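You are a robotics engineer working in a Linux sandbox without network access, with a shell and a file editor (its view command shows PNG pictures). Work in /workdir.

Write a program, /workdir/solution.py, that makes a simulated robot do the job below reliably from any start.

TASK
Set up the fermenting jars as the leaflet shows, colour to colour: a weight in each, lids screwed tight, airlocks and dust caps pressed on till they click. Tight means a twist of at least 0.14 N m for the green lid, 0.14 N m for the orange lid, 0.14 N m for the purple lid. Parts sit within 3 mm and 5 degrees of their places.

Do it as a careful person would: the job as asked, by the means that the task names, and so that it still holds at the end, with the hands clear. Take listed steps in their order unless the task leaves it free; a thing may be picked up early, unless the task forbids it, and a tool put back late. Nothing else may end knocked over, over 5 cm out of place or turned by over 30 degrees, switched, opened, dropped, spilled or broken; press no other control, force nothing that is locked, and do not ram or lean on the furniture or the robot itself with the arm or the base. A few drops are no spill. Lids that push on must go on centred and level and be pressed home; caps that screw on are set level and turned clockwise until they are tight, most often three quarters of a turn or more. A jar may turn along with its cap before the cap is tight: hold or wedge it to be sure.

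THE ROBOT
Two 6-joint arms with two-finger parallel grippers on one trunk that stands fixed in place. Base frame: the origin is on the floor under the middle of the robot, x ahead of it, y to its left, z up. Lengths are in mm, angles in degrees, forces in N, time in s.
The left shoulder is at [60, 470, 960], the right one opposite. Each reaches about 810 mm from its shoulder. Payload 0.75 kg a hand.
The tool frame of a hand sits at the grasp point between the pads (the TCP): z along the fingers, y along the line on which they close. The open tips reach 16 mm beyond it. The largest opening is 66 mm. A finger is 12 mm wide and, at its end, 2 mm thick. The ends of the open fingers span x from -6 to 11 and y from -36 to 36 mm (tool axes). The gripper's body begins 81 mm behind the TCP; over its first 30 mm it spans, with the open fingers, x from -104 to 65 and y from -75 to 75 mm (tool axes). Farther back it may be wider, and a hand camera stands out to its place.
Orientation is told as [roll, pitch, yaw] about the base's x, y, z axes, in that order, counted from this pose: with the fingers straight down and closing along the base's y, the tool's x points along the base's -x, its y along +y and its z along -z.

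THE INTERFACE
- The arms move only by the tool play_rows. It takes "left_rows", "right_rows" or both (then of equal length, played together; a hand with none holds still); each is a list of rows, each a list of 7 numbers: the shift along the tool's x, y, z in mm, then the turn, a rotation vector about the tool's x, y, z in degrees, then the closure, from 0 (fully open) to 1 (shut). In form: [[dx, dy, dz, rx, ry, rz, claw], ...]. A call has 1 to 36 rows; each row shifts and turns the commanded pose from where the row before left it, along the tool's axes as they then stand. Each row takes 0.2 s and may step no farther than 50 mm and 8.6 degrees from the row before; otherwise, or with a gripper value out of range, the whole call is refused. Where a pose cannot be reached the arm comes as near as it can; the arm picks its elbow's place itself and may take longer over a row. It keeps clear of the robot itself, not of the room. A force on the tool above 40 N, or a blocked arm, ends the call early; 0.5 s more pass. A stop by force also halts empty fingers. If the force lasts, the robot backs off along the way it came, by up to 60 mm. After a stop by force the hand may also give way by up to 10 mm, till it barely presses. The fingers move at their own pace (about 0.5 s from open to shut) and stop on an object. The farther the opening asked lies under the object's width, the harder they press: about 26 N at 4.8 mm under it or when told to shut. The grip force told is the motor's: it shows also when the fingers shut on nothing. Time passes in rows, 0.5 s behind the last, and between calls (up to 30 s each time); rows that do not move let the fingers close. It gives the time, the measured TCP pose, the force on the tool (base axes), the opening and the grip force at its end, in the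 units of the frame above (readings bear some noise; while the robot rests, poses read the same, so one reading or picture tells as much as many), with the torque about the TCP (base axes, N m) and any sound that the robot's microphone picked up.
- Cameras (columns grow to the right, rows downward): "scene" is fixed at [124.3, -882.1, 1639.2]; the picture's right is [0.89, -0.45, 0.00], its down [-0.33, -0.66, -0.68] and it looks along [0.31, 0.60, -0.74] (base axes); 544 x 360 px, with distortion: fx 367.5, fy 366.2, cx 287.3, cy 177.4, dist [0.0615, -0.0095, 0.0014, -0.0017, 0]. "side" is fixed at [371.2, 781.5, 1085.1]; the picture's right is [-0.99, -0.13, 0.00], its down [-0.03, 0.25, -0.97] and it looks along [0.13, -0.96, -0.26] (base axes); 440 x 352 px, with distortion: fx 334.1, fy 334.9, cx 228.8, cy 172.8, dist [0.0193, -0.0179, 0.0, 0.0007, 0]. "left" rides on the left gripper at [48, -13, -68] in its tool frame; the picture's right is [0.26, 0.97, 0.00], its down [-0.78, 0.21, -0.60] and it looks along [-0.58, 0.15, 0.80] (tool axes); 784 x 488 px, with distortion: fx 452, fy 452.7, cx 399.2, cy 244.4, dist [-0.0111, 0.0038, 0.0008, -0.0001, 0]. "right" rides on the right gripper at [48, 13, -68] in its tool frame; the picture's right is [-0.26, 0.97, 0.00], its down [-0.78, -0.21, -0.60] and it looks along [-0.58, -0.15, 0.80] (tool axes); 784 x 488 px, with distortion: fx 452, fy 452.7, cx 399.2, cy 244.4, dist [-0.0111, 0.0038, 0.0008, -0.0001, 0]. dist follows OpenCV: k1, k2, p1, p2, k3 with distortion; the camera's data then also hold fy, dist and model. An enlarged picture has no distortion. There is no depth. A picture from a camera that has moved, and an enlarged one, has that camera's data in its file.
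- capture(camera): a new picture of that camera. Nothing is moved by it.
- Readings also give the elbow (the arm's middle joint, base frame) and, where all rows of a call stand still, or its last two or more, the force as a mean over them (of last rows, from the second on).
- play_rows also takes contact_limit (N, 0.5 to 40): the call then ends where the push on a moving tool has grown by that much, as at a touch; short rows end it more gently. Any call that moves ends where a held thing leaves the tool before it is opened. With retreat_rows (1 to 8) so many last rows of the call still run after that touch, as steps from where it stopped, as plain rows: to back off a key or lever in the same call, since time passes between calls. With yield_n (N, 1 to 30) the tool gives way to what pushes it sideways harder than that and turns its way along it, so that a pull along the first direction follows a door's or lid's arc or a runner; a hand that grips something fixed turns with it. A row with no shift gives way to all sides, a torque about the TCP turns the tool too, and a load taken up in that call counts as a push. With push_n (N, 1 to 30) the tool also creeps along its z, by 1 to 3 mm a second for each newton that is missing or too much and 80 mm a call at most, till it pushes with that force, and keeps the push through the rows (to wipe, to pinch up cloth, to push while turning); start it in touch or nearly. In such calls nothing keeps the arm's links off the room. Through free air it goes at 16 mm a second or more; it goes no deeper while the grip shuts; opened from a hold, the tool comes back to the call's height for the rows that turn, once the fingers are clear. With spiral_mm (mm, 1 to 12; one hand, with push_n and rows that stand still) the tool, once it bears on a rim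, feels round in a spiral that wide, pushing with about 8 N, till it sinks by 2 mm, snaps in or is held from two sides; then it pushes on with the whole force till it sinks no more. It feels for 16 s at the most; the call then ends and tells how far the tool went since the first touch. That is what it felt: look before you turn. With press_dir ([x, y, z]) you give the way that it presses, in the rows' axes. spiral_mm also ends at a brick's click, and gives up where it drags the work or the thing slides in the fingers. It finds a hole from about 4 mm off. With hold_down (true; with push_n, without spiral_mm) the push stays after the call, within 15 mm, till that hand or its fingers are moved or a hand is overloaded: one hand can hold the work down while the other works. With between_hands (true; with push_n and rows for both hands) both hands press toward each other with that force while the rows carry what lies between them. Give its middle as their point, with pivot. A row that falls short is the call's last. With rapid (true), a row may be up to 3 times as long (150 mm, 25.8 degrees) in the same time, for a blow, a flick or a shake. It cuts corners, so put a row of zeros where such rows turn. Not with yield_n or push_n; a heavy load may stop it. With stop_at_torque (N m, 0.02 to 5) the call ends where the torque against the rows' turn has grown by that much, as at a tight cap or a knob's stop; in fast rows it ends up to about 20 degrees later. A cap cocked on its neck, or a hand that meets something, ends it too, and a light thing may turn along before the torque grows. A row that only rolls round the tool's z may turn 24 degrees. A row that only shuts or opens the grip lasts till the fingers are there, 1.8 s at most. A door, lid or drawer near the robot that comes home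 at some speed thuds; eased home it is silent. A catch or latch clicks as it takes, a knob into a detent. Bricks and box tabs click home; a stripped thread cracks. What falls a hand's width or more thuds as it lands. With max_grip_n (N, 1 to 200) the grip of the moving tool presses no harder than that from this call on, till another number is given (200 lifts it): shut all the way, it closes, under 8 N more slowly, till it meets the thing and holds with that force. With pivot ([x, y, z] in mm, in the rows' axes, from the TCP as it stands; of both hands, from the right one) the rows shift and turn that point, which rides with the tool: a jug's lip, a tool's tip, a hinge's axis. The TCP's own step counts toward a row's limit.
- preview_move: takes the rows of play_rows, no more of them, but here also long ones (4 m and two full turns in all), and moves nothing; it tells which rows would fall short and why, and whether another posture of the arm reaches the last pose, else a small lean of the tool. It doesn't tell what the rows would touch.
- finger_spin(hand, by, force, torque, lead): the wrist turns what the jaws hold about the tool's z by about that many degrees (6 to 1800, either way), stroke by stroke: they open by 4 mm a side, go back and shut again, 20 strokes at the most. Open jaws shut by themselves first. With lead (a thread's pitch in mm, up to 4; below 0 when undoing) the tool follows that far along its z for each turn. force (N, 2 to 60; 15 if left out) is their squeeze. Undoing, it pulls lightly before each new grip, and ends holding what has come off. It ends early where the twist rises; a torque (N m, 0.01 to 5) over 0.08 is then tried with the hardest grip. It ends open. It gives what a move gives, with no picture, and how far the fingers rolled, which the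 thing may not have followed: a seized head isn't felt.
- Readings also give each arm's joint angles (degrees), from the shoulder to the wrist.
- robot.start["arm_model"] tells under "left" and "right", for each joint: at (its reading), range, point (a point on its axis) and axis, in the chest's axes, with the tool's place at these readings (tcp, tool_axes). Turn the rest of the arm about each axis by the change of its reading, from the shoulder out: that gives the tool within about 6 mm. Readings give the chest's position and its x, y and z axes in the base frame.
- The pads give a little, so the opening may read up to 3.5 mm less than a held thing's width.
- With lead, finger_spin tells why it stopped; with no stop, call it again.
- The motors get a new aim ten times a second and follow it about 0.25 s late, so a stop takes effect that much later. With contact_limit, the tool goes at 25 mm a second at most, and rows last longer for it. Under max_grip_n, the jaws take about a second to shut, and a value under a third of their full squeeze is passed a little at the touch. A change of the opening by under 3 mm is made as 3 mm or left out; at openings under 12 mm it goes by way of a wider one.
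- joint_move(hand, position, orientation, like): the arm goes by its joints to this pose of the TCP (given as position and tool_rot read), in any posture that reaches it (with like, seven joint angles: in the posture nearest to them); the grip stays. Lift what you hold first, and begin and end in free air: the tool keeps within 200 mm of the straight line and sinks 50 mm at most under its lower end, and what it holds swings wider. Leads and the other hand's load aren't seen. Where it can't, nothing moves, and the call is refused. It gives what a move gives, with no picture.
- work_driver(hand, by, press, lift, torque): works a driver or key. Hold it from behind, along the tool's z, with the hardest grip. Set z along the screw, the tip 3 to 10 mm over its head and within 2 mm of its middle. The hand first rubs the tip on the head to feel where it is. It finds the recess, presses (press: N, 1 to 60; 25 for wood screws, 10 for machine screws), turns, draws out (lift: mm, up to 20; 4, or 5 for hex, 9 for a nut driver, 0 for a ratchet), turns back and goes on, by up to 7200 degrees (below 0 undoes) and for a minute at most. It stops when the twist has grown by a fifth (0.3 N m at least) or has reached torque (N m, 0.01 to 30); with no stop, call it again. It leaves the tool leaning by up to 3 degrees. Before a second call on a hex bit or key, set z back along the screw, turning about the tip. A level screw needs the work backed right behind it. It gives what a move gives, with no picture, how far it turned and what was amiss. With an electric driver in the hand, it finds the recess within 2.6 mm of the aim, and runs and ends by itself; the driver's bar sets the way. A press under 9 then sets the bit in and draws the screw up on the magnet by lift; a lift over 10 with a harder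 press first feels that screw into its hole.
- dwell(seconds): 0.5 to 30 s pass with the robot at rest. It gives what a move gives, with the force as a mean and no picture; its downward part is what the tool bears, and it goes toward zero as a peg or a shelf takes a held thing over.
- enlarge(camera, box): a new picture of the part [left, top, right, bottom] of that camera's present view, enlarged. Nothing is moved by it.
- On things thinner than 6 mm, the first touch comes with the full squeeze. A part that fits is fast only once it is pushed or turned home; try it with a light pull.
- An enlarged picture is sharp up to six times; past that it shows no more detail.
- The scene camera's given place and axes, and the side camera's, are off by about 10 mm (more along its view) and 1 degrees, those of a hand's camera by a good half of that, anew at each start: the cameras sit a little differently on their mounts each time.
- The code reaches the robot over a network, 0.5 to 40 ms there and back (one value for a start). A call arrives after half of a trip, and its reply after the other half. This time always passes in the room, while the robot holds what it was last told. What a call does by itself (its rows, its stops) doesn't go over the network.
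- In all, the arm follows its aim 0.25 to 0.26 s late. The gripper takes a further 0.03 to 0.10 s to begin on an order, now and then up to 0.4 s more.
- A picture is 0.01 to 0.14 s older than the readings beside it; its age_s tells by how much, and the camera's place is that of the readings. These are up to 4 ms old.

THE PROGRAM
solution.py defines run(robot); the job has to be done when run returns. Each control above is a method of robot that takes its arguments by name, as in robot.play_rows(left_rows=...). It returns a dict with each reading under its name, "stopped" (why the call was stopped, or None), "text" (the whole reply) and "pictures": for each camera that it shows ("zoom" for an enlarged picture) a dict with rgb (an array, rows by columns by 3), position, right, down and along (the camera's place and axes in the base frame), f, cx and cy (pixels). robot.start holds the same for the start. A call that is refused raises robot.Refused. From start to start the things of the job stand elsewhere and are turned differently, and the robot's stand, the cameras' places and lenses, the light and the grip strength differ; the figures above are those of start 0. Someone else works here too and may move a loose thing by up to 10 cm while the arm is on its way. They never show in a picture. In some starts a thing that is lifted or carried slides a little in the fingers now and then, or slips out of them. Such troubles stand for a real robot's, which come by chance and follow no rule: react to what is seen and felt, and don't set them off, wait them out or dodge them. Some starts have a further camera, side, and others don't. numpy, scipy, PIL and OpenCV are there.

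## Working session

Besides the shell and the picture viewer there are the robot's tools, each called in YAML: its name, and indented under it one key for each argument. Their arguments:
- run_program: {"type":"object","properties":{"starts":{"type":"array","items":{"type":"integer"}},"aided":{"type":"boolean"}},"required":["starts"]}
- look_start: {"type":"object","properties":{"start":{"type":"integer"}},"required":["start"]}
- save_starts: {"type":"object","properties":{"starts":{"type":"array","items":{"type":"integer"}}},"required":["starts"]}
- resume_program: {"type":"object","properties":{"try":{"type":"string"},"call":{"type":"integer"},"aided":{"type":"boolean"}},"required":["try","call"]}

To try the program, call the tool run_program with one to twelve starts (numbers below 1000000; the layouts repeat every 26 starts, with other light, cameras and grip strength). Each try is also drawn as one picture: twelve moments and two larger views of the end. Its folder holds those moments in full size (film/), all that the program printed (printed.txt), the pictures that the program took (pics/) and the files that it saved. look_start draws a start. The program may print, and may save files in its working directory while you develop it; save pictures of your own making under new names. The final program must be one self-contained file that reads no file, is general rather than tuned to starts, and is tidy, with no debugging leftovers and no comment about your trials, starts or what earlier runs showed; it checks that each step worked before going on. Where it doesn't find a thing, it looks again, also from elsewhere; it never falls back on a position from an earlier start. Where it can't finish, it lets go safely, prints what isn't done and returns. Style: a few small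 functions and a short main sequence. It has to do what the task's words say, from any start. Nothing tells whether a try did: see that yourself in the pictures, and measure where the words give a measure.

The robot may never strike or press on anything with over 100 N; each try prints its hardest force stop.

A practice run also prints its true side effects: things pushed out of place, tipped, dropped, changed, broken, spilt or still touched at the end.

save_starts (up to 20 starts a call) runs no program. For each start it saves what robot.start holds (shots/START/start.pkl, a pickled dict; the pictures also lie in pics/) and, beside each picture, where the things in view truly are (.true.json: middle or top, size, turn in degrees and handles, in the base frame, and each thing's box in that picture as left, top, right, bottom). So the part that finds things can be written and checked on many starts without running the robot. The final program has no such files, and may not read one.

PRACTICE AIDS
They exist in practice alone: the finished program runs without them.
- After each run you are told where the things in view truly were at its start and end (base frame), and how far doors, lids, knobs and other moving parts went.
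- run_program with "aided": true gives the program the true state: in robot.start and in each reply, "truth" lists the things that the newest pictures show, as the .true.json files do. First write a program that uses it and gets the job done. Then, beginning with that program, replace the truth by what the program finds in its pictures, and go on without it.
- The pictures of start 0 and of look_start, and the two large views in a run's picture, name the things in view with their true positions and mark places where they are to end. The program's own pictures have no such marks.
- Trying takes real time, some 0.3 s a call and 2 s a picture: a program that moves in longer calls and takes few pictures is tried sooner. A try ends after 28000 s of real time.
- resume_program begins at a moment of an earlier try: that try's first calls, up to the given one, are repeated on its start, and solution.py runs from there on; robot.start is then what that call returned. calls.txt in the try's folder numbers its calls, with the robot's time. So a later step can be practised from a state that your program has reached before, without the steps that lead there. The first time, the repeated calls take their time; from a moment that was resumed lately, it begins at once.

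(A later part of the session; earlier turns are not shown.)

```bash
cd /workdir && cat src/a_geometry.py src/b_arm.py src/c_things.py
```

```text
"""Sets up three fermenting jars as their leaflet shows.

The hand cameras find the parts and, in the same pictures, the errors of the arms. The lids have
to be turned by a hand that points straight down, which the arms can't do where the holder
stands; so the empty holder is brought near, filled step by step and slid back to its place.
Lengths are in mm, angles in degrees, forces in N.
"""
from contextlib import suppress
from dataclasses import dataclass, field, replace
from itertools import islice, product

import cv2
import numpy as np
from scipy.spatial.transform import Rotation

TABLE = 740.0
UP = np.array([0.0, 0.0, 1.0])
FINGERS_DOWN = np.diag([-1.0, 1.0, -1.0])


class Trouble(Exception):
    """A step did not go as it should."""


# ---------------------------------------------------------------- geometry

def rot(vector):
    return cv2.Rodrigues(np.radians(np.array(vector, float)))[0]


def frame(point=(0, 0, 0), turn=np.eye(3)):
    pose = np.eye(4)
    pose[:3, :3], pose[:3, 3] = turn, point
    return pose


def upright(point, yaw=0.0):
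    return frame(point, rot(UP * yaw))


def yaw_of(pose):
    return np.degrees(np.arctan2(pose[1, 0], pose[0, 0]))


def inv(pose):
    return frame(-pose[:3, :3].T @ pose[:3, 3], pose[:3, :3].T)


def apply(pose, points):
    return points @ pose[:3, :3].T + pose[:3, 3]


def shifted(pose, shift):
    return frame(pose[:3, 3] + shift, pose[:3, :3])


def raised(pose, by):
    return shifted(pose, UP * by)


def backed(pose, by):
    """A tool pose drawn back along its fingers."""
    return shifted(pose, -by * pose[:3, 2])


def nudged(pose, step):
    """The pose shifted by step[:3] and turned about its own origin by step[3:]."""
    return frame(pose[:3, 3] + step[:3], rot(step[3:]) @ pose[:3, :3])


def difference(a, b):
    """The step that nudges pose b onto pose a."""
    return np.r_[a[:3, 3] - b[:3, 3], np.degrees(cv2.Rodrigues(a[:3, :3] @ b[:3, :3].T)[0].ravel())]


def attitude(azimuth, tilt):
    """Axes of a hand whose fingers are tilted from the vertical to point toward the azimuth."""
    return rot(UP * azimuth) @ rot([0, -tilt, 0]) @ FINGERS_DOWN


def norm(vector):
    return np.linalg.norm(vector, axis=-1)


def solve(misfit, weights, x, sigma, scale):
    """One robust Gauss-Newton step on misfit(x); sigma holds x near zero, misfits far over scale count little."""
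    prior, start, step = np.array(sigma, float) ** -2, misfit(x), np.zeros(len(x))
    slopes = np.array([misfit(x + 1e-3 * axis) - start for axis in np.eye(len(x))]) / 1e-3
    for _ in range(4):
        weighted = slopes * weights / (1 + ((start + step @ slopes) / scale) ** 2) / max(scale / 2, 0.5) ** 2
        step = -np.linalg.solve(weighted @ slopes.T + np.diag(prior), weighted @ start + prior * x)
    return x + step


# ---------------------------------------------------------------- arms

LINKS = [(0, 0, 0), (0, 0, 0), (59.55, 0, 300), (0, 0, 200), (0, 0, 100), (0, 0, 104.7)]
JOINT_RANGE = np.array([(-170, -100, 12, -110, 9, -170), (170, 70, 172, 110, 121, 170)])   # as far as it is used
STIFFNESS = np.radians([43, 238, 227, 78, 80, 10.4])     # N m per degree
FRICTION = np.array([28, 20, 19, 8, 5, 33]) / 100        # degrees by which a moving joint trails
GEAR_LOSS = 0.45                                         # and what it trails more for each degree that it is bent
JOINT_STEP = np.array([3.5, 4, 5, 7, 6, 8])              # degrees per row
WRIST = 199.7                                            # from the wrist's middle to the TCP
WIDEST = 66.0
FINGER = np.array([[(x, y, z) for x in xs for y in ys] for z, xs, ys in   # cross-sections, y from the pad outward
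                   [(16, (-2.4, 7.4), (0, 2.1)), (-14, (-13, 13.6), (3, 15)), (-28, (-18, 19), (4, 19)), (-42, (-24, 29), (5, 27)),
                    (-55, (-27, 29), (5, 28))]])


class Arm:
    """One arm, commanded in joint angles so that sag, friction and pushes can be allowed for."""

    def __init__(self, robot, side):
        self.robot, self.side = robot, side
        self.sign = sign = -1 if side == "left" else 1
        self.shoulder = frame([60, -470 * sign, 960])
        self.axes = np.array([(0, 0, sign), (0, 1, 0), (0, 1, 0)] + [(0, 0, sign), (0, 1, 0), (0, 0, sign)], float)
        camera_axes = [[-0.256 * sign, 0.9667, 0], [-0.7757, -0.2055 * sign, -0.5967], [-0.5768, -0.1527 * sign, 0.8024]]
        self.mount = frame([47.55, 12.46 * sign, -68.07], Rotation.from_matrix(camera_axes).as_matrix().T)
        self.optics = robot.start["pictures"][side]
        self.errors = np.zeros(18)   # of the joints' zeros, the shoulder's pose and the camera's mount
        self.opening, self.load, self.heard = WIDEST, 0.0, ""
        self.held = None             # the thing in the fingers
        self.took = None             # the tool pose at which that was taken
        self.read(robot.start)
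        self.command = self.q

    def chain(self, q):
        poses = [np.eye(4)]
        for link, axis, angle in zip(LINKS, self.axes, q):
            poses.append(poses[-1] @ frame(link, rot(axis * angle)))
        return poses[1:] + [poses[-1] @ frame([0, 0, 95])]

    def jacobian(self, q):
        chain = self.chain(q)
        axes = np.array([pose[:3, :3] @ axis for pose, axis in zip(chain, self.axes)])
        levers = np.array([chain[-1][:3, 3] - pose[:3, 3] for pose in chain[:-1]]) / 1000
        return np.hstack([np.cross(axes, levers), axes]).T

    def tool(self, q, errors=None):
        """Where the tool truly is at these joint readings."""
        errors = self.errors if errors is None else errors
        return nudged(self.shoulder, errors[6:12]) @ self.chain(q + errors[:6])[-1]

    def lens(self, errors=None):
        """The hand camera's pose in the tool frame."""
        return nudged(np.eye(4), (self.errors if errors is None else errors)[12:]) @ self.mount

    @property
    def pose(self):
        return self.tool(self.q)

    def bearing(self, point):
        return np.degrees(np.arctan2(point[1] - self.shoulder[1, 3], point[0] - self.shoulder[0, 3]))

    def joints(self, pose, near=None, reach=603):
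        """The joint readings at this tool pose, or None where the arm can't take it."""
        pose = inv(nudged(self.shoulder, self.errors[6:12])) @ pose
        wrist = pose[:3, 3] - WRIST * pose[:3, 2]
        upper, fore, crank = 305.85, 300.0, 11.227
        if not 170 < norm(wrist) < reach:
            return None
        bend = np.arccos((wrist @ wrist - upper ** 2 - fore ** 2) / (2 * upper * fore))
        swing = np.degrees(np.arctan2(wrist[1], wrist[0]))
        pitch = np.degrees(np.arctan2(norm(wrist[:2]), wrist[2])
                           - np.arctan2(fore * np.sin(bend), upper + fore * np.cos(bend)))
        hand = (rot(UP * swing) @ rot([0, pitch + np.degrees(bend), 0])).T @ pose[:3, :3]
        wrist_angles = np.degrees([self.sign * np.arctan2(hand[1, 2], hand[0, 2]), np.arccos(np.clip(hand[2, 2], -1, 1)),
                                   self.sign * np.arctan2(hand[2, 1], -hand[2, 0])])
        q = np.r_[self.sign * swing, pitch - crank, np.degrees(bend) + crank, wrist_angles] - self.errors[:6]
        if near is not None:
            q[5] = near[5] + (q[5] - near[5] + 180) % 360 - 180
        return q if (q > JOINT_RANGE[0]).all() and (q < JOINT_RANGE[1]).all() else None

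    def read(self, reply):
        """Takes the readings over; the tool's pose refines the more coarsely told joint angles."""
        side = self.side
        q = np.delete(reply[side + "_joint angles"], 2)
        axes = Rotation.from_euler("xyz", reply[side + "_tool_rot"], degrees=True).as_matrix() @ FINGERS_DOWN
        rest = difference(frame(reply[side + "_position"], axes), self.shoulder @ self.chain(q)[-1])
        slopes = self.jacobian(q) * np.repeat([np.radians(1000), 1], 3)[:, None]
        self.q = q + np.linalg.solve(slopes.T @ slopes + np.eye(6), slopes.T @ rest)
        self.gap, self.twist = reply[side + "_finger_gap"], reply[side + "_moment"][2]
        self.heard += str(reply.get("heard") or "")

    def sag(self, q):
        """Degrees by which the arm's own weight bends each joint."""
        chain = self.chain(q)
        at = [pose[:3, 3] for pose in chain]
        weights = [(2, 0.2 * at[1] + 0.8 * at[2], 6.4), (3, (at[2] + at[3]) / 2, 1.5), (4, (at[3] + at[4]) / 2, 1.9),
                   (6, apply(chain[-1], np.array([-10, 0, -105])), 5.3)]
        levers = [sum((centre - at[joint]) * weight for link, centre, weight in weights if link > joint) for joint in range(6)]
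        axes = [pose[:3, :3] @ axis for pose, axis in zip(chain, self.axes)]
        return (np.cross(levers, UP) * axes).sum(1) / 1000 / STIFFNESS

    def aim(self, q, heading, force):
        """The command that brings the joints to q, moving the way of heading's signs, with the tool exerting force."""
        bend = self.sag(q) + self.jacobian(q)[:3].T @ (np.array(force, float) + UP * self.load) / STIFFNESS
        return q + bend + np.sign(heading) * (FRICTION + GEAR_LOSS * np.abs(bend))

    def call(self, control, **arguments):
        """Runs one of the robot's controls; raises Trouble where that is refused or ends early."""
        try:
            reply = control(**arguments)
        except self.robot.Refused as refusal:
            raise Trouble(f"a move of the {self.side} arm was refused: {refusal}") from None
        self.read(reply)
        if reply["stopped"] or "approached as far" in reply["text"]:
            self.command = self.q + self.sag(self.q)
            raise Trouble(f"the {self.side} arm was stopped: {reply['stopped'] or 'out of reach'}")

    def jump(self, q):
        """A move by the joints through free air, after which the command is known exactly."""
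        command = self.aim(q, np.round(q - self.q), (0, 0, 0))
        pose = self.shoulder @ self.chain(command)[-1]
        angles = Rotation.from_matrix(pose[:3, :3] @ FINGERS_DOWN).as_euler("xyz", degrees=True)
        self.call(self.robot.joint_move, hand=self.side, position=pose[:3, 3].tolist(), orientation=angles.tolist(),
                  like=np.insert(command, 2, 0).tolist())
        self.command = command

    def play(self, commands):
        """Plays the joint commands as rows."""
        poses = [self.chain(q)[-1] for q in [self.command, *commands]]
        rows = [[*difference(inv(a) @ b, np.eye(4)).tolist(), 1 - self.opening / WIDEST] for a, b in zip(poses, poses[1:])]
        for first in range(0, len(rows), 36):
            self.call(self.robot.play_rows, **{self.side + "_rows": rows[first:first + 36]})
            self.command = commands[:first + 36][-1]

    def follow(self, path, force=(0, 0, 0), rest=2):
        """Moves through the joint angles of the path, about one a row."""
        commands, reached, heading = [self.command], self.q, np.zeros(6)
        for q in path:
            moves = np.abs(q - reached) > 0.08
            heading, reached = np.where(moves, q - reached, heading), np.where(moves, q, reached)
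            last, command = commands[-1], self.aim(q, heading, force)
            step = difference(self.chain(command)[-1], self.chain(last)[-1])
            parts = int(max(norm(step[:3]) / 45, norm(step[3:]) / 8.2, np.abs(command - last).max() / 8)) + 1
            commands += list(np.linspace(last, command, parts + 1)[1:])
        self.play(commands[1:] + [commands[-1]] * rest)

    def line(self, start, goal, step=25):
        """The eased straight path from the joint angles start to the pose goal, or None."""
        begin = self.tool(start)
        way = difference(goal, begin)
        count = int(max(norm(way[:3]) / step, norm(way[3:]) / min(6, step / 3))) + 1
        path = [start]
        for part in eased(count):
            path.append(self.joints(nudged(begin, way * part), path[-1], reach=605.5))
            if path[-1] is None or np.abs(path[-1] - path[-2]).max() > 25:
                return None
        return path[1:]

    def ascent(self, start, height):
        """The path from the joint angles start up to a height, drawn in where the reach ends; or None."""
        begin, path = self.tool(start), [start]
        rise = max(0, height - begin[2, 3])
        for part in eased(int(np.ceil(rise / 25))):
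            pose = shifted(begin, UP * rise * part)
            wrist = (backed(pose, WRIST) - nudged(self.shoulder, self.errors[6:12]))[:3, 3]
            inward = min(0, np.sqrt(599 ** 2 - wrist[2] ** 2) / norm(wrist[:2]) - 1) * wrist * (1, 1, 0)
            path.append(self.joints(shifted(pose, inward), path[-1]))
            if path[-1] is None:
                return None
        return path

    def move(self, goal, step=25, force=(0, 0, 0)):
        path = self.line(self.q, goal, step)
        if path is None:
            raise Trouble(f"the {self.side} arm can't take a straight way")
        self.follow(path, force)

    def rise(self, by):
        self.follow(self.ascent(self.q, self.pose[2, 3] + by) or [self.q])

    def settle(self, goal, axes=np.eye(3)[:2], within=1.2):
        """Corrects a miss of the goal along these axes."""
        for _ in range(3):
            if norm(axes @ (self.pose - goal)[:3, 3]) > within:
                self.move(goal)

    def grip(self, opening):
        self.opening = opening
        self.play([self.command] * 3)


def eased(count):
    """Fractions of a way that start and end gently."""
    if count < 3:
        return np.arange(1, count + 1) / count
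    return (1 - np.cos(np.linspace(0, np.pi, int(count * 1.4) + 1)[1:])) / 2


def swing(start, goal):
    """The eased path that is straight in the joints."""
    return [start + (goal - start) * part for part in eased(int(np.max(np.abs(goal - start) / JOINT_STEP)) + 1)]


# ---------------------------------------------------------------- the things and their outlines
#
# An outline is an array with a row for each point on a visible edge: the point, the edge's
# tangent, the direction out of the surface, the mix of red, green and blue that drops in that
# direction, and the edge's role.

COLOURS = ("green", "orange", "purple")   # in the order of the holder's wells
HUES = {"green": (62, 160), "orange": (4, 44), "purple": (245, 345)}
TINT = {"green": (-0.5, 1, -0.5), "orange": (0.6, 0, -0.6), "purple": (0.5, -1, 0.5), "white": (0.6, 0.2, -0.1)}
RINGS = {**TINT, "orange": (1.5, -1.95, 0.45)}   # against the holder's wood
LIGHT, BLUE, WOOD = np.full(3, 1 / 3), np.array([0, 0, 1]), (1, 0, -1)
FAINT, PLAIN, PAINTED = 0, 1, 2   # may not show; must show; must show, with the thing's colour inside
WELL_PITCH, HOLDER_HALF = 95.0, np.array([150, 47.5])


def edges(points, *columns):
    vectors = [np.broadcast_to(column, points.shape) for column in columns[:3]]
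    return np.column_stack([points, *vectors, np.full(len(points), columns[3])])


def arc(eye, radius, z, part, signal, role=PLAIN, count=20, centre=(0, 0)):
    """The near or far part of a level circle as seen from the eye, or all of it."""
    toward = eye[:2] - centre
    half = np.arccos(min(radius / norm(toward), 1))
    low, high = {"near": (0.12 - half, half - 0.12), "far": (half + 0.12, 2 * np.pi - half - 0.12), "all": (0, 2 * np.pi)}[part]
    count = max(0, int(count * (high - low) / np.pi))
    angles = np.arctan2(toward[1], toward[0]) + low + (high - low) * (np.arange(count) + 0.5) / max(count, 1)
    out = np.column_stack([np.cos(angles), np.sin(angles), 0 * angles])
    return edges(out * radius + [*centre, z], out[:, [1, 0, 2]] * [-1, 1, 0], out, signal, role)


def straight(a, b, out, signal, role=PLAIN, count=12):
    return edges(np.linspace(a, b, 2 * count + 1)[1::2], np.subtract(b, a), out, signal, role)


def flanks(eye, radius, low, high, signal, role=PLAIN, count=3):
    """The two side lines of an upright cylinder."""
    count *= bool(norm(eye[:2]) > 1.3 * radius)
    angles = np.arctan2(eye[1], eye[0]) + np.arccos(min(radius / norm(eye[:2]), 1)) * np.array([-1, 1])
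    outs = np.column_stack([np.cos(angles), np.sin(angles), 0 * angles])
    return np.vstack([straight(out * radius + UP * low, out * radius + UP * high, out, signal, role, count) for out in outs])


def drum(eye, radius, low, high, signal, role=PLAIN, count=20, chamfer=0.0):
    steep = eye[2] - high > norm(eye[:2])
    top = (radius, high - chamfer) if steep else (radius - chamfer, high)
    return np.vstack([arc(eye, *top, "far", signal, role, count), arc(eye, radius, low, "near", signal, role, count),
                      flanks(eye, radius, low, high - chamfer, signal, role, count // 7)])


def hidden(points, eye, centre, radius, low, high):
    """Which points an upright cylinder hides from the eye."""
    ray = eye - points
    rise = np.where(np.abs(ray[:, 2]) < 1e-6, 1e-6, ray[:, 2])
    enter, leave = np.sort([(low - points[:, 2]) / rise, (high - points[:, 2]) / rise], axis=0).clip(0, 1)
    nearest = np.clip(((centre - points[:, :2]) * ray[:, :2]).sum(1) / norm(ray[:, :2]) ** 2, enter, leave)
    return (leave > enter) & (norm(points[:, :2] + nearest[:, None] * ray[:, :2] - centre) < radius)


def holder_outline(eye, thing):
    parts = [arc(eye, 37.3, 30, "all", RINGS[colour], FAINT if colour == "orange" else PLAIN, 14, (WELL_PITCH * (n - 1), 0))
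             for n, colour in enumerate(COLOURS)]
    for axis, side in product((0, 1), (-1, 1)):
        out, along = np.eye(3)[axis] * side, np.eye(3)[1 - axis] * (HOLDER_HALF[1 - axis] - 3)
        middle = out * HOLDER_HALF[axis] + UP * (30 if eye @ out < HOLDER_HALF[axis] else 0)
        parts.append(straight(middle - along, middle + along, out, WOOD, PLAIN if middle[2] else FAINT, 8 + 12 * axis))
    outline = np.vstack(parts)
    for jar in thing.bears:
        outline = outline[~hidden(outline[:, :3], eye, jar.local[:2, 3], 32, 6, 120)]
    return outline


def jar_outline(eye, thing):
    colour = thing.colour
    if thing.seated and eye[2] - 110 > 0.7 * norm(eye[:2]):   # from above, go by the glass rim and the well's ring
        ring = arc(eye, 37.3, 24, "all", RINGS[colour], PLAIN, 40)
        return np.vstack([ring[~hidden(ring[:, :3], eye, 0, 30, 24, 100)], arc(eye, 26, 110, "far", BLUE, FAINT)])
    food = {"green": (0.3, 0.7, -1), "orange": TINT["orange"], "purple": (1, -1, 0)}[colour]
    band = np.array({"green": (-1, 0.8, 0), "orange": TINT["orange"], "purple": (-0.3, -0.5, 1)}[colour])
    parts = [flanks(eye, 26.6, 5, 42, food, PLAIN, 5), arc(eye, 26.6, 4.6, "near", food, PLAIN, 14),
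             arc(eye, 26.6, 82, "far", food, PLAIN if norm(eye) < 300 else FAINT, 14),
             arc(eye, 26.6, 82, "near", (0, 0.3, 0.5), FAINT, 14), flanks(eye, 30.2, 55.8, 70, band, PAINTED, 4)]
    if colour != "orange":
        parts += [arc(eye, 30.2, 55.8, "near", band, PAINTED), arc(eye, 30.2, 70, "near", -band)]
    return np.vstack([part[part[:, 2] > 30 * thing.seated] for part in parts])


def weight_outline(eye, thing):
    disc = [arc(eye, 21.2, 6, "far", BLUE if thing.on else TINT["white"], PAINTED)]
    if not thing.seated:
        disc.append(arc(eye, 21.2, 0.5, "near", (0.3, 0, 0.5) if thing.on else TINT["white"]))
    disc = np.vstack(disc)
    knob = arc(eye, 5.5, 26, "near", LIGHT, PLAIN if isinstance(thing.on, Arm) else FAINT, 12)
    return np.vstack([disc[~hidden(disc[:, :3], eye, 0, 9, 7, 28)], knob])


def lid_outline(eye, thing):
    rim = np.vstack([drum(eye, 30, 0, 16.2, TINT[thing.colour], PAINTED), arc(eye, 30, 16.2, "near", 0.7 * LIGHT, FAINT)])
    grommet = drum(eye, 11.3, 16.2, 28, np.negative(TINT[thing.colour]), PLAIN, 14)
    return np.vstack([rim[~hidden(rim[:, :3], eye, 0, 13, 16, 29.5)], grommet])


def airlock_outline(eye, thing):
    tint = np.array((1, -1, 0) if thing.colour == "orange" else TINT[thing.colour])
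    return np.vstack([arc(eye, 15.7, 15.6, "near", tint, PAINTED, 16), flanks(eye, 15.7, 15.6, 25.3, tint, PLAIN),
                      arc(eye, 15.7, 25.3, "near", -tint, PLAIN, 16), arc(eye, 15.7, 25.3, "far", tint, FAINT, 10),
                      arc(eye, 15.5, 72, "all", LIGHT, FAINT, 10), arc(eye, 13, 72, "all", -LIGHT, FAINT, 10)])


def cap_outline(eye, thing):
    return drum(eye, 19.5, 0, 18, TINT[thing.colour], PAINTED, chamfer=1.5)


def fingers_outline(gap):
    lines = [((7.7, 2.7, 14.4), (12.3, 12.4, -8), (1, 0, 0)), ((5.6, 0, 15.92), (-0.6, 0, 15.92), (0, -1, 0)),
             ((-3.1, 0.2, 13.9), (-15.9, 3.76, -22), (-1, -1, 0))]
    return np.vstack([straight(*(np.array(line) + [(0, gap / 2, 0), (0, gap / 2, 0), (0, 0, 0)]) * (1, side, 1), -LIGHT)
                      for line in lines for side in (-1, 1)])


@dataclass(eq=False)
class Kind:
    name: str
    outline: callable
    radius: float
    height: float
    paint_z: float            # height of the middle of its coloured surface
    grip_z: float             # height of the pads above its foot
    width: float = 0.0        # the opening that reads when it is held
    opening: float = WIDEST   # the opening to take it with
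    weight: float = 0.0
    rest_z: float = TABLE     # where its foot is before it is taken
    side: str = "right"       # the arm that usually fits it
    tilts: tuple = (0,)       # tilts of the hand that suit it, the best first
    base: "Kind" = None       # what it goes on
    seat_z: float = 0.0       # height of its foot above the foot of that, when home
    travel: float = 0.0       # how far it goes down from the first touch till it is home

    @property
    def home_z(self):
        return self.base.home_z + self.seat_z if self.base else TABLE


HOLDER = Kind("holder", holder_outline, 47.5, 30, 30, grip_z=23, weight=6.5, tilts=(35, 40, 45, 30, 50))
JAR = Kind("jar", jar_outline, 30, 110, 63, grip_z=78, width=59, weight=3.3, side="left",
           tilts=(35, 40, 30, 45, 50), base=HOLDER, seat_z=6, travel=24)
WEIGHT = Kind("weight", weight_outline, 21, 26, 7, grip_z=19, width=13, opening=23, weight=0.4,
              tilts=(0, 10), base=JAR, seat_z=82, travel=28)
LID = Kind("lid", lid_outline, 30, 28, 14, grip_z=10, width=57.5, tilts=(0, 10, 20, 30), base=JAR, seat_z=97, travel=13)
AIRLOCK = Kind("airlock", airlock_outline, 16, 72, 21, grip_z=42, width=29, opening=48, rest_z=TABLE + 6,
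               tilts=(20, 25, 30, 35, 40, 45, 50, 54, 57, 60), base=LID, seat_z=14, travel=14)
CAP = Kind("dust cap", cap_outline, 19.5, 18, 15, grip_z=12, width=37, opening=58, side="left",
           tilts=(20, 25, 30, 35, 40, 45, 50), base=AIRLOCK, seat_z=59, travel=13)


@dataclass(eq=False)
class Thing:
    kind: Kind
    colour: str
    on: object = None         # the thing or the arm that bears it, if not the table
    local: np.ndarray = None  # the pose of its foot on that, or in the base frame
    target: "Thing" = None    # what it belongs on
    origin: "Thing" = None    # itself as it stood when it was last taken
    bears: list = field(default_factory=list)
    done: bool = False

    def __str__(self):
        if self.kind is WEIGHT:
            return f"weight for the {self.target}"
        return self.kind.name if self.kind is HOLDER else f"{self.colour} {self.kind.name}"

    @property
    def pose(self):
        return self.local if self.on is None else self.on.pose @ self.local

    @property
    def at(self):
        return self.pose[:3, 3]

    @property
    def seated(self):
        return isinstance(self.on, Thing)

    @property
    def seat(self):
        """Where its foot belongs."""
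        return self.seat_at(self.target.pose) if self.kind is JAR else self.target.at + UP * self.kind.seat_z

    def seat_at(self, place):
        """Where its foot would belong with the holder at this place."""
        if self.kind is JAR:
            return apply(place, np.array([WELL_PITCH * (COLOURS.index(self.colour) - 1), 0, JAR.seat_z]))
        return self.target.seat_at(place) + UP * self.kind.seat_z

    def put(self, pose, on):
        if self.seated:
            self.on.bears.remove(self)
        self.on, self.local = on, pose if on is None else inv(on.pose) @ pose
        if self.seated:
            on.bears.append(self)


@dataclass
class Block:
    """An obstacle: a rectangle with rounded sides that reaches from the table up to top."""
    pose: np.ndarray
    half: tuple
    radius: float
    top: float

    def distance(self, points):
        flat = np.abs((points[..., :2] - self.pose[:2, 3]) @ self.pose[:2, :2]) - self.half
        side, above = norm(flat.clip(0)) + flat.max(-1).clip(max=0) - self.radius, points[..., 2] - self.top
        return np.where((side > 0) & (above > 0), np.hypot(side, above), np.maximum(side, above))


def footprint(thing):
    top = thing.at[2] + thing.kind.height
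    if thing.kind is HOLDER:
        return Block(thing.pose, HOLDER_HALF, 0, top)
    return Block(frame(thing.at), (0, 0), thing.kind.radius, top)
```

```bash
cd /workdir && cat src/d_vision.py src/e_bench.py
```

```text
# ---------------------------------------------------------------- seeing

WORK_AREA = np.array([(250, -640), (900, 420)])
GOOD = 0.7   # share of an outline that has to be found
ROUGHLY_THERE = np.array([30, 30, 25, 5, 5, 1e-3])
STANDING = np.array([12, 12, 0.7, 0.3, 0.3, 3])


@dataclass
class Match:
    """An outline fitted to a picture: the pose, and the edge pixels found for its points."""
    pose: np.ndarray
    quality: float
    points: np.ndarray = None
    pixels: np.ndarray = None
    normals: np.ndarray = None
    weights: np.ndarray = None


class Camera:
    """What a hand's camera would see at some joint angles."""

    def __init__(self, arm, q, gap):
        self.arm, self.q, self.gap, self.lens = arm, q, gap, arm.optics
        self.free = np.ones(self.lens["rgb"].shape[:2], np.uint8)
        for side, n in product((-1, 1), range(len(FINGER) - 1)):
            corners = (FINGER[n:n + 2].reshape(-1, 3) + (0, gap / 2, 0)) * (1, side, 1)
            hull = cv2.convexHull(np.int32(self.pixels(inv(arm.lens()), corners).clip(-3000, 3000)))
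            cv2.fillPoly(self.free, [hull], 0)
            cv2.polylines(self.free, [hull], True, 0, 11)
        self.pose = arm.tool(q) @ arm.lens()

    def pixels(self, pose, points):
        """Where points appear that are given in a frame with this pose in the camera's."""
        lens, points = self.lens, apply(pose, points)
        x, y = (points[..., n] / np.maximum(points[..., 2], 1) for n in (0, 1))
        k1, k2, p1, p2 = lens["dist"][:4]
        r2 = np.minimum(x * x + y * y, 3)
        radial = 1 + k1 * r2 + k2 * r2 * r2
        x, y = x * radial + 2 * p1 * x * y + p2 * (r2 + 2 * x * x), y * radial + p1 * (r2 + 2 * y * y) + 2 * p2 * x * y
        return np.stack([x * lens["f"] + lens["cx"], y * lens["fy"] + lens["cy"]], -1)

    def shows(self, pixels):
        return (sample(self.free, pixels) > 0) & (pixels > 3).all(-1) & (pixels < np.array(self.free.shape[::-1]) - 4).all(-1)

    def project(self, pose, outline):
        """The pixels of an outline's points and its outward normals in the picture."""
        pose, points = inv(self.pose) @ pose, outline[:, :3]
        pixels = self.pixels(pose, points)
        along, out = (self.pixels(pose, points + 1e-3 * outline[:, n:n + 3]) - pixels for n in (3, 6))
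        normals = along[:, ::-1] * (-1, 1) / (norm(along)[:, None] + 1e-12)
        return pixels, normals * np.sign((normals * out).sum(1))[:, None]

    def visible(self, thing, pose, others):
        """The part of the thing's outline that nothing hides, and what share of the sure edges that is."""
        eye = self.pose[:3, 3]
        outline = thing.kind.outline(apply(inv(pose), eye), thing)
        points = apply(pose, outline[:, :3])
        seen = self.shows(self.pixels(inv(self.pose), points))
        for other in others:
            if other not in (thing, thing.on) and other.kind is not HOLDER and not (thing.kind is HOLDER and other.seated):
                foot = other.at if other.on is not self.arm else apply(self.arm.tool(self.q), other.local[:3, 3])
                seen &= ~hidden(points, eye, foot[:2], other.kind.radius + 1.5, foot[2], foot[2] + other.kind.height + 1)
        sure = outline[:, 12] != FAINT
        return outline[seen], (seen & sure).sum() / max(sure.sum(), 1)


def sample(image, pixels):
    column, row = np.moveaxis(np.rint(pixels).astype(int), -1, 0)
    return image.reshape(-1, *image.shape[2:]).take(np.ravel_multi_index((row, column), image.shape[:2], mode="clip"), 0)


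def paint_masks(rgb):
    """For each of the parts' colours, the pixels that may have it."""
    hue, saturation, value = np.moveaxis(cv2.cvtColor(rgb, cv2.COLOR_RGB2HSV), -1, 0)
    masks = {colour: (hue > low) & (hue < high) & (saturation > 0.2) & (value > 25) for colour, (low, high) in HUES.items()}
    around = cv2.resize(cv2.medianBlur(np.uint8(value[::4, ::4]), 41), value.shape[::-1])
    masks["white"] = (saturation < 0.25) & (value > np.minimum(1.12 * around, 240))
    return masks


class View(Camera):
    """A picture from a hand's camera."""

    def __init__(self, arm, rgb=None):
        super().__init__(arm, arm.q, arm.gap)
        if rgb is None:
            rgb = arm.robot.capture(camera=arm.side)["pictures"][arm.side]["rgb"]
        self.rgb = cv2.GaussianBlur(np.float32(rgb), (0, 0), 0.8)
        self.paint = paint_masks(self.rgb)
        self.slopes = np.stack(np.gradient(cv2.GaussianBlur(self.rgb, (0, 0), 3)[::2, ::2], axis=(1, 0)), -1) / 2

    def find_edges(self, pose, outline, reach):
        """For each point, the strongest fitting edge within reach pixels across the outline."""
        pixels, normals = self.project(pose, outline)
        offsets = np.arange(-reach - 1.5, reach + 1.6, 0.5)
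        probes = np.float32(pixels[:, None] + offsets[:, None] * normals[:, None])
        colours = cv2.remap(self.rgb, probes, None, cv2.INTER_LINEAR, borderMode=cv2.BORDER_REPLICATE)
        signal = (colours * outline[:, None, 9:12]).sum(2)
        drop, offsets = (signal[:, :-4] - signal[:, 4:]) / 2, offsets[2:-2]
        best = (drop * (1 - 0.4 * np.abs(offsets) / reach))[:, 1:-1].argmax(1) + 1
        before, peak, after = (drop[np.arange(len(best)), best + n] for n in (-1, 0, 1))
        offset = offsets[best] + 0.5 * np.clip((before - after) / (2 * (before - 2 * peak + after) - 1e-9), -1, 1)
        return pixels + offset[:, None] * normals, normals, np.clip(peak / 2 - 0.7, 0, 1)

    def misfit(self, pose_in_camera, match):
        return ((self.pixels(pose_in_camera, match.points) - match.pixels) * match.normals).sum(1)

    def fit(self, thing, guess, sigma, others=(), reaches=(9, 5, 3, 2)):
        """Fits the thing's outline, moving it from the guess by about sigma along and about its own axes."""
        pivot, to_camera, step = frame(UP * thing.kind.grip_z), inv(self.pose), np.zeros(6)
        moved = lambda step: guess @ nudged(pivot, step) @ inv(pivot)
        zoom = max(1.0, 200 / norm(apply(to_camera @ guess, UP * thing.kind.paint_z)))
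        for reach in np.round(zoom * np.array(reaches)):
            outline, _ = self.visible(thing, moved(step), others)
            if (outline[:, 12] != FAINT).sum() < 8:
                return Match(guess, 0.0)
            match = Match(None, 0.0, outline[:, :3], *self.find_edges(moved(step), outline, reach))
            step = solve(lambda x: self.misfit(to_camera @ moved(x), match), match.weights / 4 / zoom ** 2, step, sigma, reach / 3)
        match.pose, role = moved(step), outline[:, 12]
        found = (np.abs(self.misfit(to_camera @ match.pose, match)) < 1.1 * zoom) & (match.weights > 0.1)
        if thing.colour in self.paint:
            found &= (role != PAINTED) | sample(self.paint[thing.colour], match.pixels - 3 * zoom * match.normals)
        match.quality = found[role != FAINT].mean()
        return match

    def seeds(self, thing):
        """Places on the table from which the thing would show its colour somewhere in the picture."""
        rows, columns = np.nonzero(cv2.erode(np.uint8(self.paint[thing.colour]) * self.free, np.ones((3, 3))))
        rays = np.column_stack([(columns - self.lens["cx"]) / self.lens["f"], (rows - self.lens["cy"]) / self.lens["fy"],
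                                np.ones(len(rows))]) @ self.pose[:3, :3].T
        ranges = (thing.kind.rest_z + thing.kind.paint_z - self.pose[2, 3]) / np.minimum(rays[:, 2], -1e-3)
        spots = self.pose[:2, 3] + ranges[:, None] * rays[:, :2]
        spots = spots[(ranges * norm(rays) < 480) & (spots > WORK_AREA[0]).all(1) & (spots < WORK_AREA[1]).all(1)]
        cells, counts = np.unique(spots // 40 @ (1, 1j), return_counts=True)
        return [(cell.real * 40 + 20, cell.imag * 40 + 20, thing.kind.rest_z) for cell in cells[counts > 30]]

    def best_near(self, thing, seed):
        """The score and pose at which the thing's outline best lies on the picture's edges, around a seed."""
        outline = thing.kind.outline(apply(inv(seed), self.pose[:3, 3]), thing)
        outline = outline[outline[:, 12] != FAINT][::2]
        shifts = np.mgrid[-32:33:4, -32:33:4, :1].reshape(3, -1).T
        pixels = self.pixels(inv(self.pose), apply(seed, outline[:, :3]) + shifts[:, None])
        mixes = outline[:, 9:12, None] * self.project(seed, outline)[1][:, None]
        scores = np.clip(-np.einsum("spcd,pcd->sp", sample(self.slopes, pixels / 2), mixes) / 3, -0.5, 1) * self.shows(pixels)
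        scores = scores.sum(1) / max(len(outline), 1) * (1.5 if thing.kind is HOLDER else 1)
        return scores.max(), shifted(seed, shifts[scores.argmax()])

    def detect(self, thing, sigma, others=()):
        """The poses, apart from the other things, at which a thing like this stands in the picture, the surest first."""
        blocks = [footprint(other) for other in others if other.on is None]
        apart = lambda point, by: all(block.distance(np.array(point)) > by for block in blocks)
        seeds, yaws = [seed for seed in self.seeds(thing) if apart(seed, -10)], [0]
        if thing.kind is HOLDER:
            seeds, yaws = seeds[::3] + ([] if thing.local is None else [thing.at]), range(-135, -44, 3)
        peaks = [self.best_near(thing, upright(seed, yaw)) for seed, yaw in product(seeds, yaws)]
        tried, matches = [], []
        for score, pose in sorted(peaks, key=lambda peak: -peak[0]):
            new = all(norm(pose[:2, 3] - other) > 12 for other in tried)
            if score > 0.35 and len(tried) < 5 and new and apart(pose[:3, 3], thing.kind.radius - 10):
                tried.append(pose[:2, 3])
                match = self.fit(thing, pose, sigma, reaches=(12, 8, 5, 3, 2))
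                level = abs(match.pose[2, 3] - thing.kind.rest_z) < sigma[2] + 2
                sure = match.quality > (0.88 if thing.kind is HOLDER else GOOD)
                if sure and level and self.visible(thing, match.pose, ())[1] > enough(thing):
                    matches.append(match)
        return sorted(matches, key=lambda match: -match.quality)


def enough(thing):
    """The share of a thing's outline that has to be in view to go by it."""
    return 0.3 if thing.kind is HOLDER else 0.55


def fit_mount(arm, views):
    """Finds where the camera truly sits on the hand from the open fingers' outline in its pictures."""
    view, outline = View(arm, np.mean([view.rgb for view in views], axis=0)), fingers_outline(views[0].gap)
    shifts = np.mgrid[-18:19:1.5, -13.5:14:1.5, -24:25:1.5].reshape(3, -1).T
    slopes = np.stack(np.gradient(cv2.GaussianBlur(view.rgb.mean(2), (0, 0), 5), axis=(1, 0)), -1)
    slopes = sample(slopes, view.pixels(inv(arm.mount), outline[:, :3] - shifts[:, None]))
    scores = np.tanh((slopes * view.project(arm.pose, outline)[1]).sum(2) / 3).sum(1)
    fits = []
    for shift in shifts[np.argsort(-scores)[:12]]:
        step = np.r_[shift, 0, 0, 0]
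        for reach in (14, 7, 3, 2):
            match = Match(None, 0.0, outline[:, :3], *view.find_edges(view.pose @ inv(nudged(arm.mount, step)), outline, reach))
            misfit = lambda x: view.misfit(inv(nudged(arm.mount, x)), match)
            step = solve(misfit, match.weights, step, [7, 7, 8, 0.6, 0.6, 0.6], reach / 3)
        fits.append((match.weights @ np.exp(-misfit(step) ** 2), step))
    arm.mount = nudged(arm.mount, max(fits, key=lambda fit: fit[0])[1])
    for view in views:
        Camera.__init__(view, arm, view.q, view.gap)


ARM_ERRORS = np.r_[1.5, 1, 1, 3, 3, 3, 5, 5, 5, 0.5, 0.5, 0.5, 0.4, 0.3, 0.3, 0.4, 0.4, 0.4]


def adjust(arms, sightings, scales):
    """Fits the arms' errors and the things' places to all sightings (view, thing, match) at once."""
    things = list(dict.fromkeys(thing for _, thing, _ in sightings))
    views = list(dict.fromkeys(view for view, _, _ in sightings))
    weights = np.concatenate([match.weights / 3 for _, _, match in sightings])
    sigma = np.r_[ARM_ERRORS, ARM_ERRORS, np.ravel([(50, 50, 5 if thing.kind is HOLDER else 1e-3) for thing in things])]

    def unpack(x):
        steps = x[36:].reshape(-1, 3)
        return (dict(zip(arms, x[:36].reshape(2, 18))),
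                {thing: nudged(thing.pose, np.r_[step[:2], 0, 0, 0, step[2]]) for thing, step in zip(things, steps)})

    def misfit(x):
        errors, poses = unpack(x)
        to_camera = {view: inv(view.arm.tool(view.q, errors[view.arm]) @ view.arm.lens(errors[view.arm])) for view in views}
        return np.concatenate([view.misfit(to_camera[view] @ poses[thing], match) for view, thing, match in sightings])

    x = np.r_[arms[0].errors, arms[1].errors, np.zeros(3 * len(things))]
    for scale in scales:
        x = solve(misfit, weights, x, sigma, scale)
    errors, poses = unpack(x)
    for arm in arms:
        arm.errors = errors[arm]
    for thing in things:
        thing.put(poses[thing], None)
    for view in views:
        view.pose = view.arm.tool(view.q) @ view.arm.lens()


def sightings_of(things, views, others):
    """All good fits of the things, at their known places, in the views."""
    in_view = [(view, thing) for view, thing in product(views, things)
               if norm(view.pose[:3, 3] - thing.at) < 480 and view.visible(thing, thing.pose, others)[1] > enough(thing)]
    fits = [(view, thing, view.fit(thing, thing.pose, STANDING, others)) for view, thing in in_view]
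    return [fit for fit in fits if fit[2].quality > GOOD], len(fits)


def find(thing, views, others):
    """Puts the thing where the views agree best that it stands; tells whether there is such a place."""
    best, tried, others = 0.0, [], [other for other in others if other is not thing]
    for view in views:
        for match in view.detect(thing, STANDING, others):
            trial = replace(thing, on=None, local=match.pose)
            if all(norm(trial.at - spot) > 10 for spot in tried):
                tried.append(trial.at)
                good, count = sightings_of([trial], views, others)
                support = sum(fit[2].quality for fit in good) - 0.4 * count
                if support > best:
                    best = support
                    thing.put(match.pose, None)
        if best > 1:
            break
    return best > 0


def calibrate(arms, things, views):
    """Finds the things and the arms' errors: roughly from the plainest things, then finely from all."""
    for arm in arms:
        fit_mount(arm, [view for view in views if view.arm is arm])
    sightings = []
    for thing in things:
        if thing.kind in (LID, CAP) or (thing.kind is JAR and thing.colour != "orange"):
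            seen = [(view, thing, match) for view in views for match in view.detect(thing, ROUGHLY_THERE)[:1]]
            if seen:
                spots = np.array([match.pose[:2, 3] for _, _, match in seen])
                support = (norm(spots - spots[:, None]) < 70) @ [(match.quality - GOOD) ** 2 for _, _, match in seen]
                thing.put(frame([*spots[support.argmax()], TABLE]), None)
                sightings += [fit for fit, spot in zip(seen, spots) if norm(spot - thing.at[:2]) < 70]
    adjust(arms, sightings, (100, 40, 20, 10, 5, 3))
    for thing in things:
        known = [other for other in things if other.local is not None]
        if thing.local is None or not sightings_of([thing], views, known)[0]:
            thing.local = None
            find(thing, views, known)
    known = [thing for thing in things if thing.local is not None]
    adjust(arms, sightings_of(known, views, known)[0], (8, 4, 2, 1.5))



# ---------------------------------------------------------------- getting about and looking

def box(*ranges):
    """Points on the faces of a box."""
    points = np.array(list(product(*(np.linspace(low, high, int((high - low) / 15) + 2) for low, high in ranges))))
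    return points[((points == points.min(0)) | (points == points.max(0))).any(1)]


HAND = np.vstack([box((-27, 29), (-62, 62), (-80, -55)), box((-20, 20), (-75, 75), (-110, -80)),
                  box((-106, -50), (-30, 30), (-150, -102)), box((25, 68), (-30, 30), (-92, -60)),
                  box((-35, 35), (-35, 35), (-170, -110))])
TABLE_TOP = Block(frame(), (2000, 2000), 0, TABLE)
SURROUNDINGS = [Block(frame(), (182, 700), 0, 834),   # the robot's trunk, and the cluttered parts of the table
                Block(frame([950, 350, 0]), (200, 500), 0, 950), Block(frame([550, 620, 0]), (300, 200), 0, 900)]
HOMES = {"left": frame([300, 330, 1020], attitude(-30, 0)), "right": frame([330, -450, 1000], attitude(5, 0))}
SURVEY = {"right": [(523, -376, 1000, -49, -20), (574, -416, 1000, 68, 0), (315, -447, 920, 66, -10),
                    (547, -325, 960, 12, -10), (513, -353, 1000, 68, -20), (355, -291, 960, 55, -20),
                    (417, -93, 960, 41, 10), (375, -62, 960, 16, 0)],
          "left": [(338, 124, 1000, -46, -20), (397, 89, 960, -101, -20), (488, 103, 960, -112, 20),
                   (473, 116, 960, -74, 20), (490, 210, 960, -57, -10), (431, 187, 960, -3, -10),
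                   (445, 155, 1000, 20, -20), (424, 183, 960, 30, 0)]}   # TCP, azimuth and tilt
IN_VIEW = np.array([(0, 0, 80), (-25, 0, 130), (-55, 0, 190), (-90, 0, 260)])   # in the tool frame, near to far


def clearance(poses, opening, blocks, held=None):
    """How near a hand at these poses comes to the blocks, and its body to the table."""
    finger = np.linspace(FINGER[:-1], FINGER[1:], 3).reshape(-1, 3) + (0, opening / 2, 0)
    parts = [HAND, finger, finger * (1, -1, 1)]
    if held:
        half = HOLDER_HALF if held.kind is HOLDER else [0.9 * held.kind.radius] * 2
        parts.append(apply(held.local, box((-half[0], half[0]), (-half[1], half[1]), (0, 0))))
    points = np.array([apply(pose, np.vstack(parts)) for pose in poses])
    lowest_body, points = points[:, :len(HAND), 2].min(), points.reshape(-1, 3)
    gaps = [block.distance(points[points[:, 2] < block.top + 25]).min(initial=25) for block in blocks]
    return min([lowest_body - TABLE, *gaps])


class Bench:
    """The two arms, and what is known of the things on the table."""

    def __init__(self, robot):
        self.arms = [Arm(robot, side) for side in ("left", "right")]
        self.busy, self.fixtures = None, list(SURROUNDINGS)
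        self.holder, self.holder_place, self.parts = Thing(HOLDER, "orange"), None, []
        made = {(HOLDER, colour): self.holder for colour in COLOURS}
        for kind in (JAR, WEIGHT, LID, AIRLOCK, CAP):
            for colour in COLOURS[::-1] if kind.side == "left" else COLOURS:   # the arm's farthest well first
                made[kind, colour] = Thing(kind, "white" if kind is WEIGHT else colour, target=made[kind.base, colour])
                self.parts.append(made[kind, colour])

    @property
    def known(self):
        return [thing for thing in [self.holder, *self.parts] if thing.local is not None]

    def arms_for(self, kind):
        return sorted(self.arms, key=lambda arm: arm.side != kind.side)

    def blocks(self, *but):
        return self.fixtures + [footprint(thing) for thing in self.known if thing not in but]

    def go(self, arm, goal):
        """Moves to the joint angles goal, rising as far as it takes to pass over everything."""
        if goal is None:
            raise Trouble(f"the {arm.side} arm doesn't reach")
        if self.busy is not arm:
            self.withdraw()
        self.busy, blocks = arm, self.blocks(arm.held) + [TABLE_TOP]
        room = lambda path: clearance(map(arm.tool, path), max(arm.gap, arm.opening), blocks, arm.held)
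        for height in np.arange(min(arm.pose[2, 3], arm.tool(goal)[2, 3]), 1120, 25):
            up, down = arm.ascent(arm.q, height), arm.ascent(goal, height)
            if up and down:
                across = swing(up[-1], down[-1])
                if room(across) > 20 and room(up + down) > min(2, room([arm.q, goal]) - 1):
                    arm.follow(up[1:] + across + down[-2::-1])
                    return arm.jump(arm.q)
        raise Trouble(f"the {arm.side} arm finds no free way")

    def withdraw(self):
        if self.busy:
            self.go(self.busy, self.busy.joints(HOMES[self.busy.side]))
        self.busy = None

    def look(self, arm, q):
        if np.abs(q - arm.q).max() > 1.5 or abs(arm.gap - arm.opening) > 3:
            self.go(arm, q)
        return View(arm)

    def survey(self):
        for arm in self.arms:
            arm.jump(arm.joints(HOMES[arm.side]))
        views = [self.look(arm, arm.joints(frame(row[:3], attitude(*row[3:]))))
                 for arm in self.arms[::-1] for row in SURVEY[arm.side]]
        things = sorted([self.holder, *self.parts], key=lambda thing: thing.kind is WEIGHT)
        calibrate(self.arms, things, views)
        for thing in things:
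            if thing.local is None:
                self.search(thing, np.mean([other.at for other in self.known if other.kind is thing.kind] or [(550, -100, 0)], 0))
        rack = [thing.at for thing in things if thing.kind is AIRLOCK]
        along = rack[2] - rack[1]
        self.fixtures.append(Block(upright(np.mean(rack, 0), np.degrees(np.arctan2(along[1], along[0]))), (98, 22), 0, TABLE + 21))

    def vantages(self, arm, point, hand=None, spots=IN_VIEW):
        """Rows of free joint angles, near to far, from which to look at the point; first from this pose of the hand."""
        facing = lambda axes: [frame(point - axes @ spot, axes) for spot in spots]
        rows = [] if hand is None else [[backed(hand, by) for by in (0, 15, 30, 50)] + facing(hand[:3, :3])]
        rows += [facing(attitude(arm.bearing(point) + turn, tilt)) for turn in (0, -40, 40, -80, 80) for tilt in (15, 0, 30)]
        for row in rows:
            places = (arm.joints(pose, reach=600) for pose in row)
            yield (q for q in places if q is not None and clearance([arm.tool(q)], arm.opening, self.blocks()) > 8)

    def measure(self, view, thing, sigma=STANDING):
        """Corrects the thing's place from a picture; tells whether it is there."""
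        match = view.fit(thing, thing.pose, sigma, self.known)
        if match.quality > GOOD:
            thing.put(upright(match.pose[:3, 3], yaw_of(match.pose)), thing.on)
        return match.quality > GOOD

    def locate(self, arm, thing, hand=None, sigma=STANDING):
        """Measures the thing's place from close by, if it can be from this pose of the hand.

        A loose thing is searched for. For a seated one that isn't made out, the holder is measured instead.
        """
        shows = lambda q: Camera(arm, q, arm.opening).visible(thing, thing.pose, self.known)[1] > enough(thing) + 0.1
        places = (next(filter(shows, row), None) for row in self.vantages(arm, thing.at + UP * thing.kind.paint_z, hand))
        for q in islice((q for q in places if q is not None), 3):
            view = self.look(arm, q)
            if self.measure(view, thing, sigma) or (thing.on is None and find(thing, [view], self.known)):
                return
        if thing.seated:
            self.locate(arm, self.holder)
        else:
            self.search(thing, thing.at)

    def search(self, thing, start):
        """Looks over the table for a thing, from the point start outward."""
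        grid = [np.array([x, y, TABLE]) for x, y in product((380, 540, 700), range(-500, 341, 140))]
        for point in [np.r_[start[:2], TABLE], *sorted(grid, key=lambda point: norm((point - start)[:2]))]:
            arm = self.arms[int(point[1] < 0)]
            arm.opening = WIDEST
            for q in islice((q for row in self.vantages(arm, point, spots=IN_VIEW[:1:-1]) for q in row), 1):
                if find(thing, [self.look(arm, q)], self.known):
                    return
        raise Trouble(f"the {thing} is nowhere to be seen")
```

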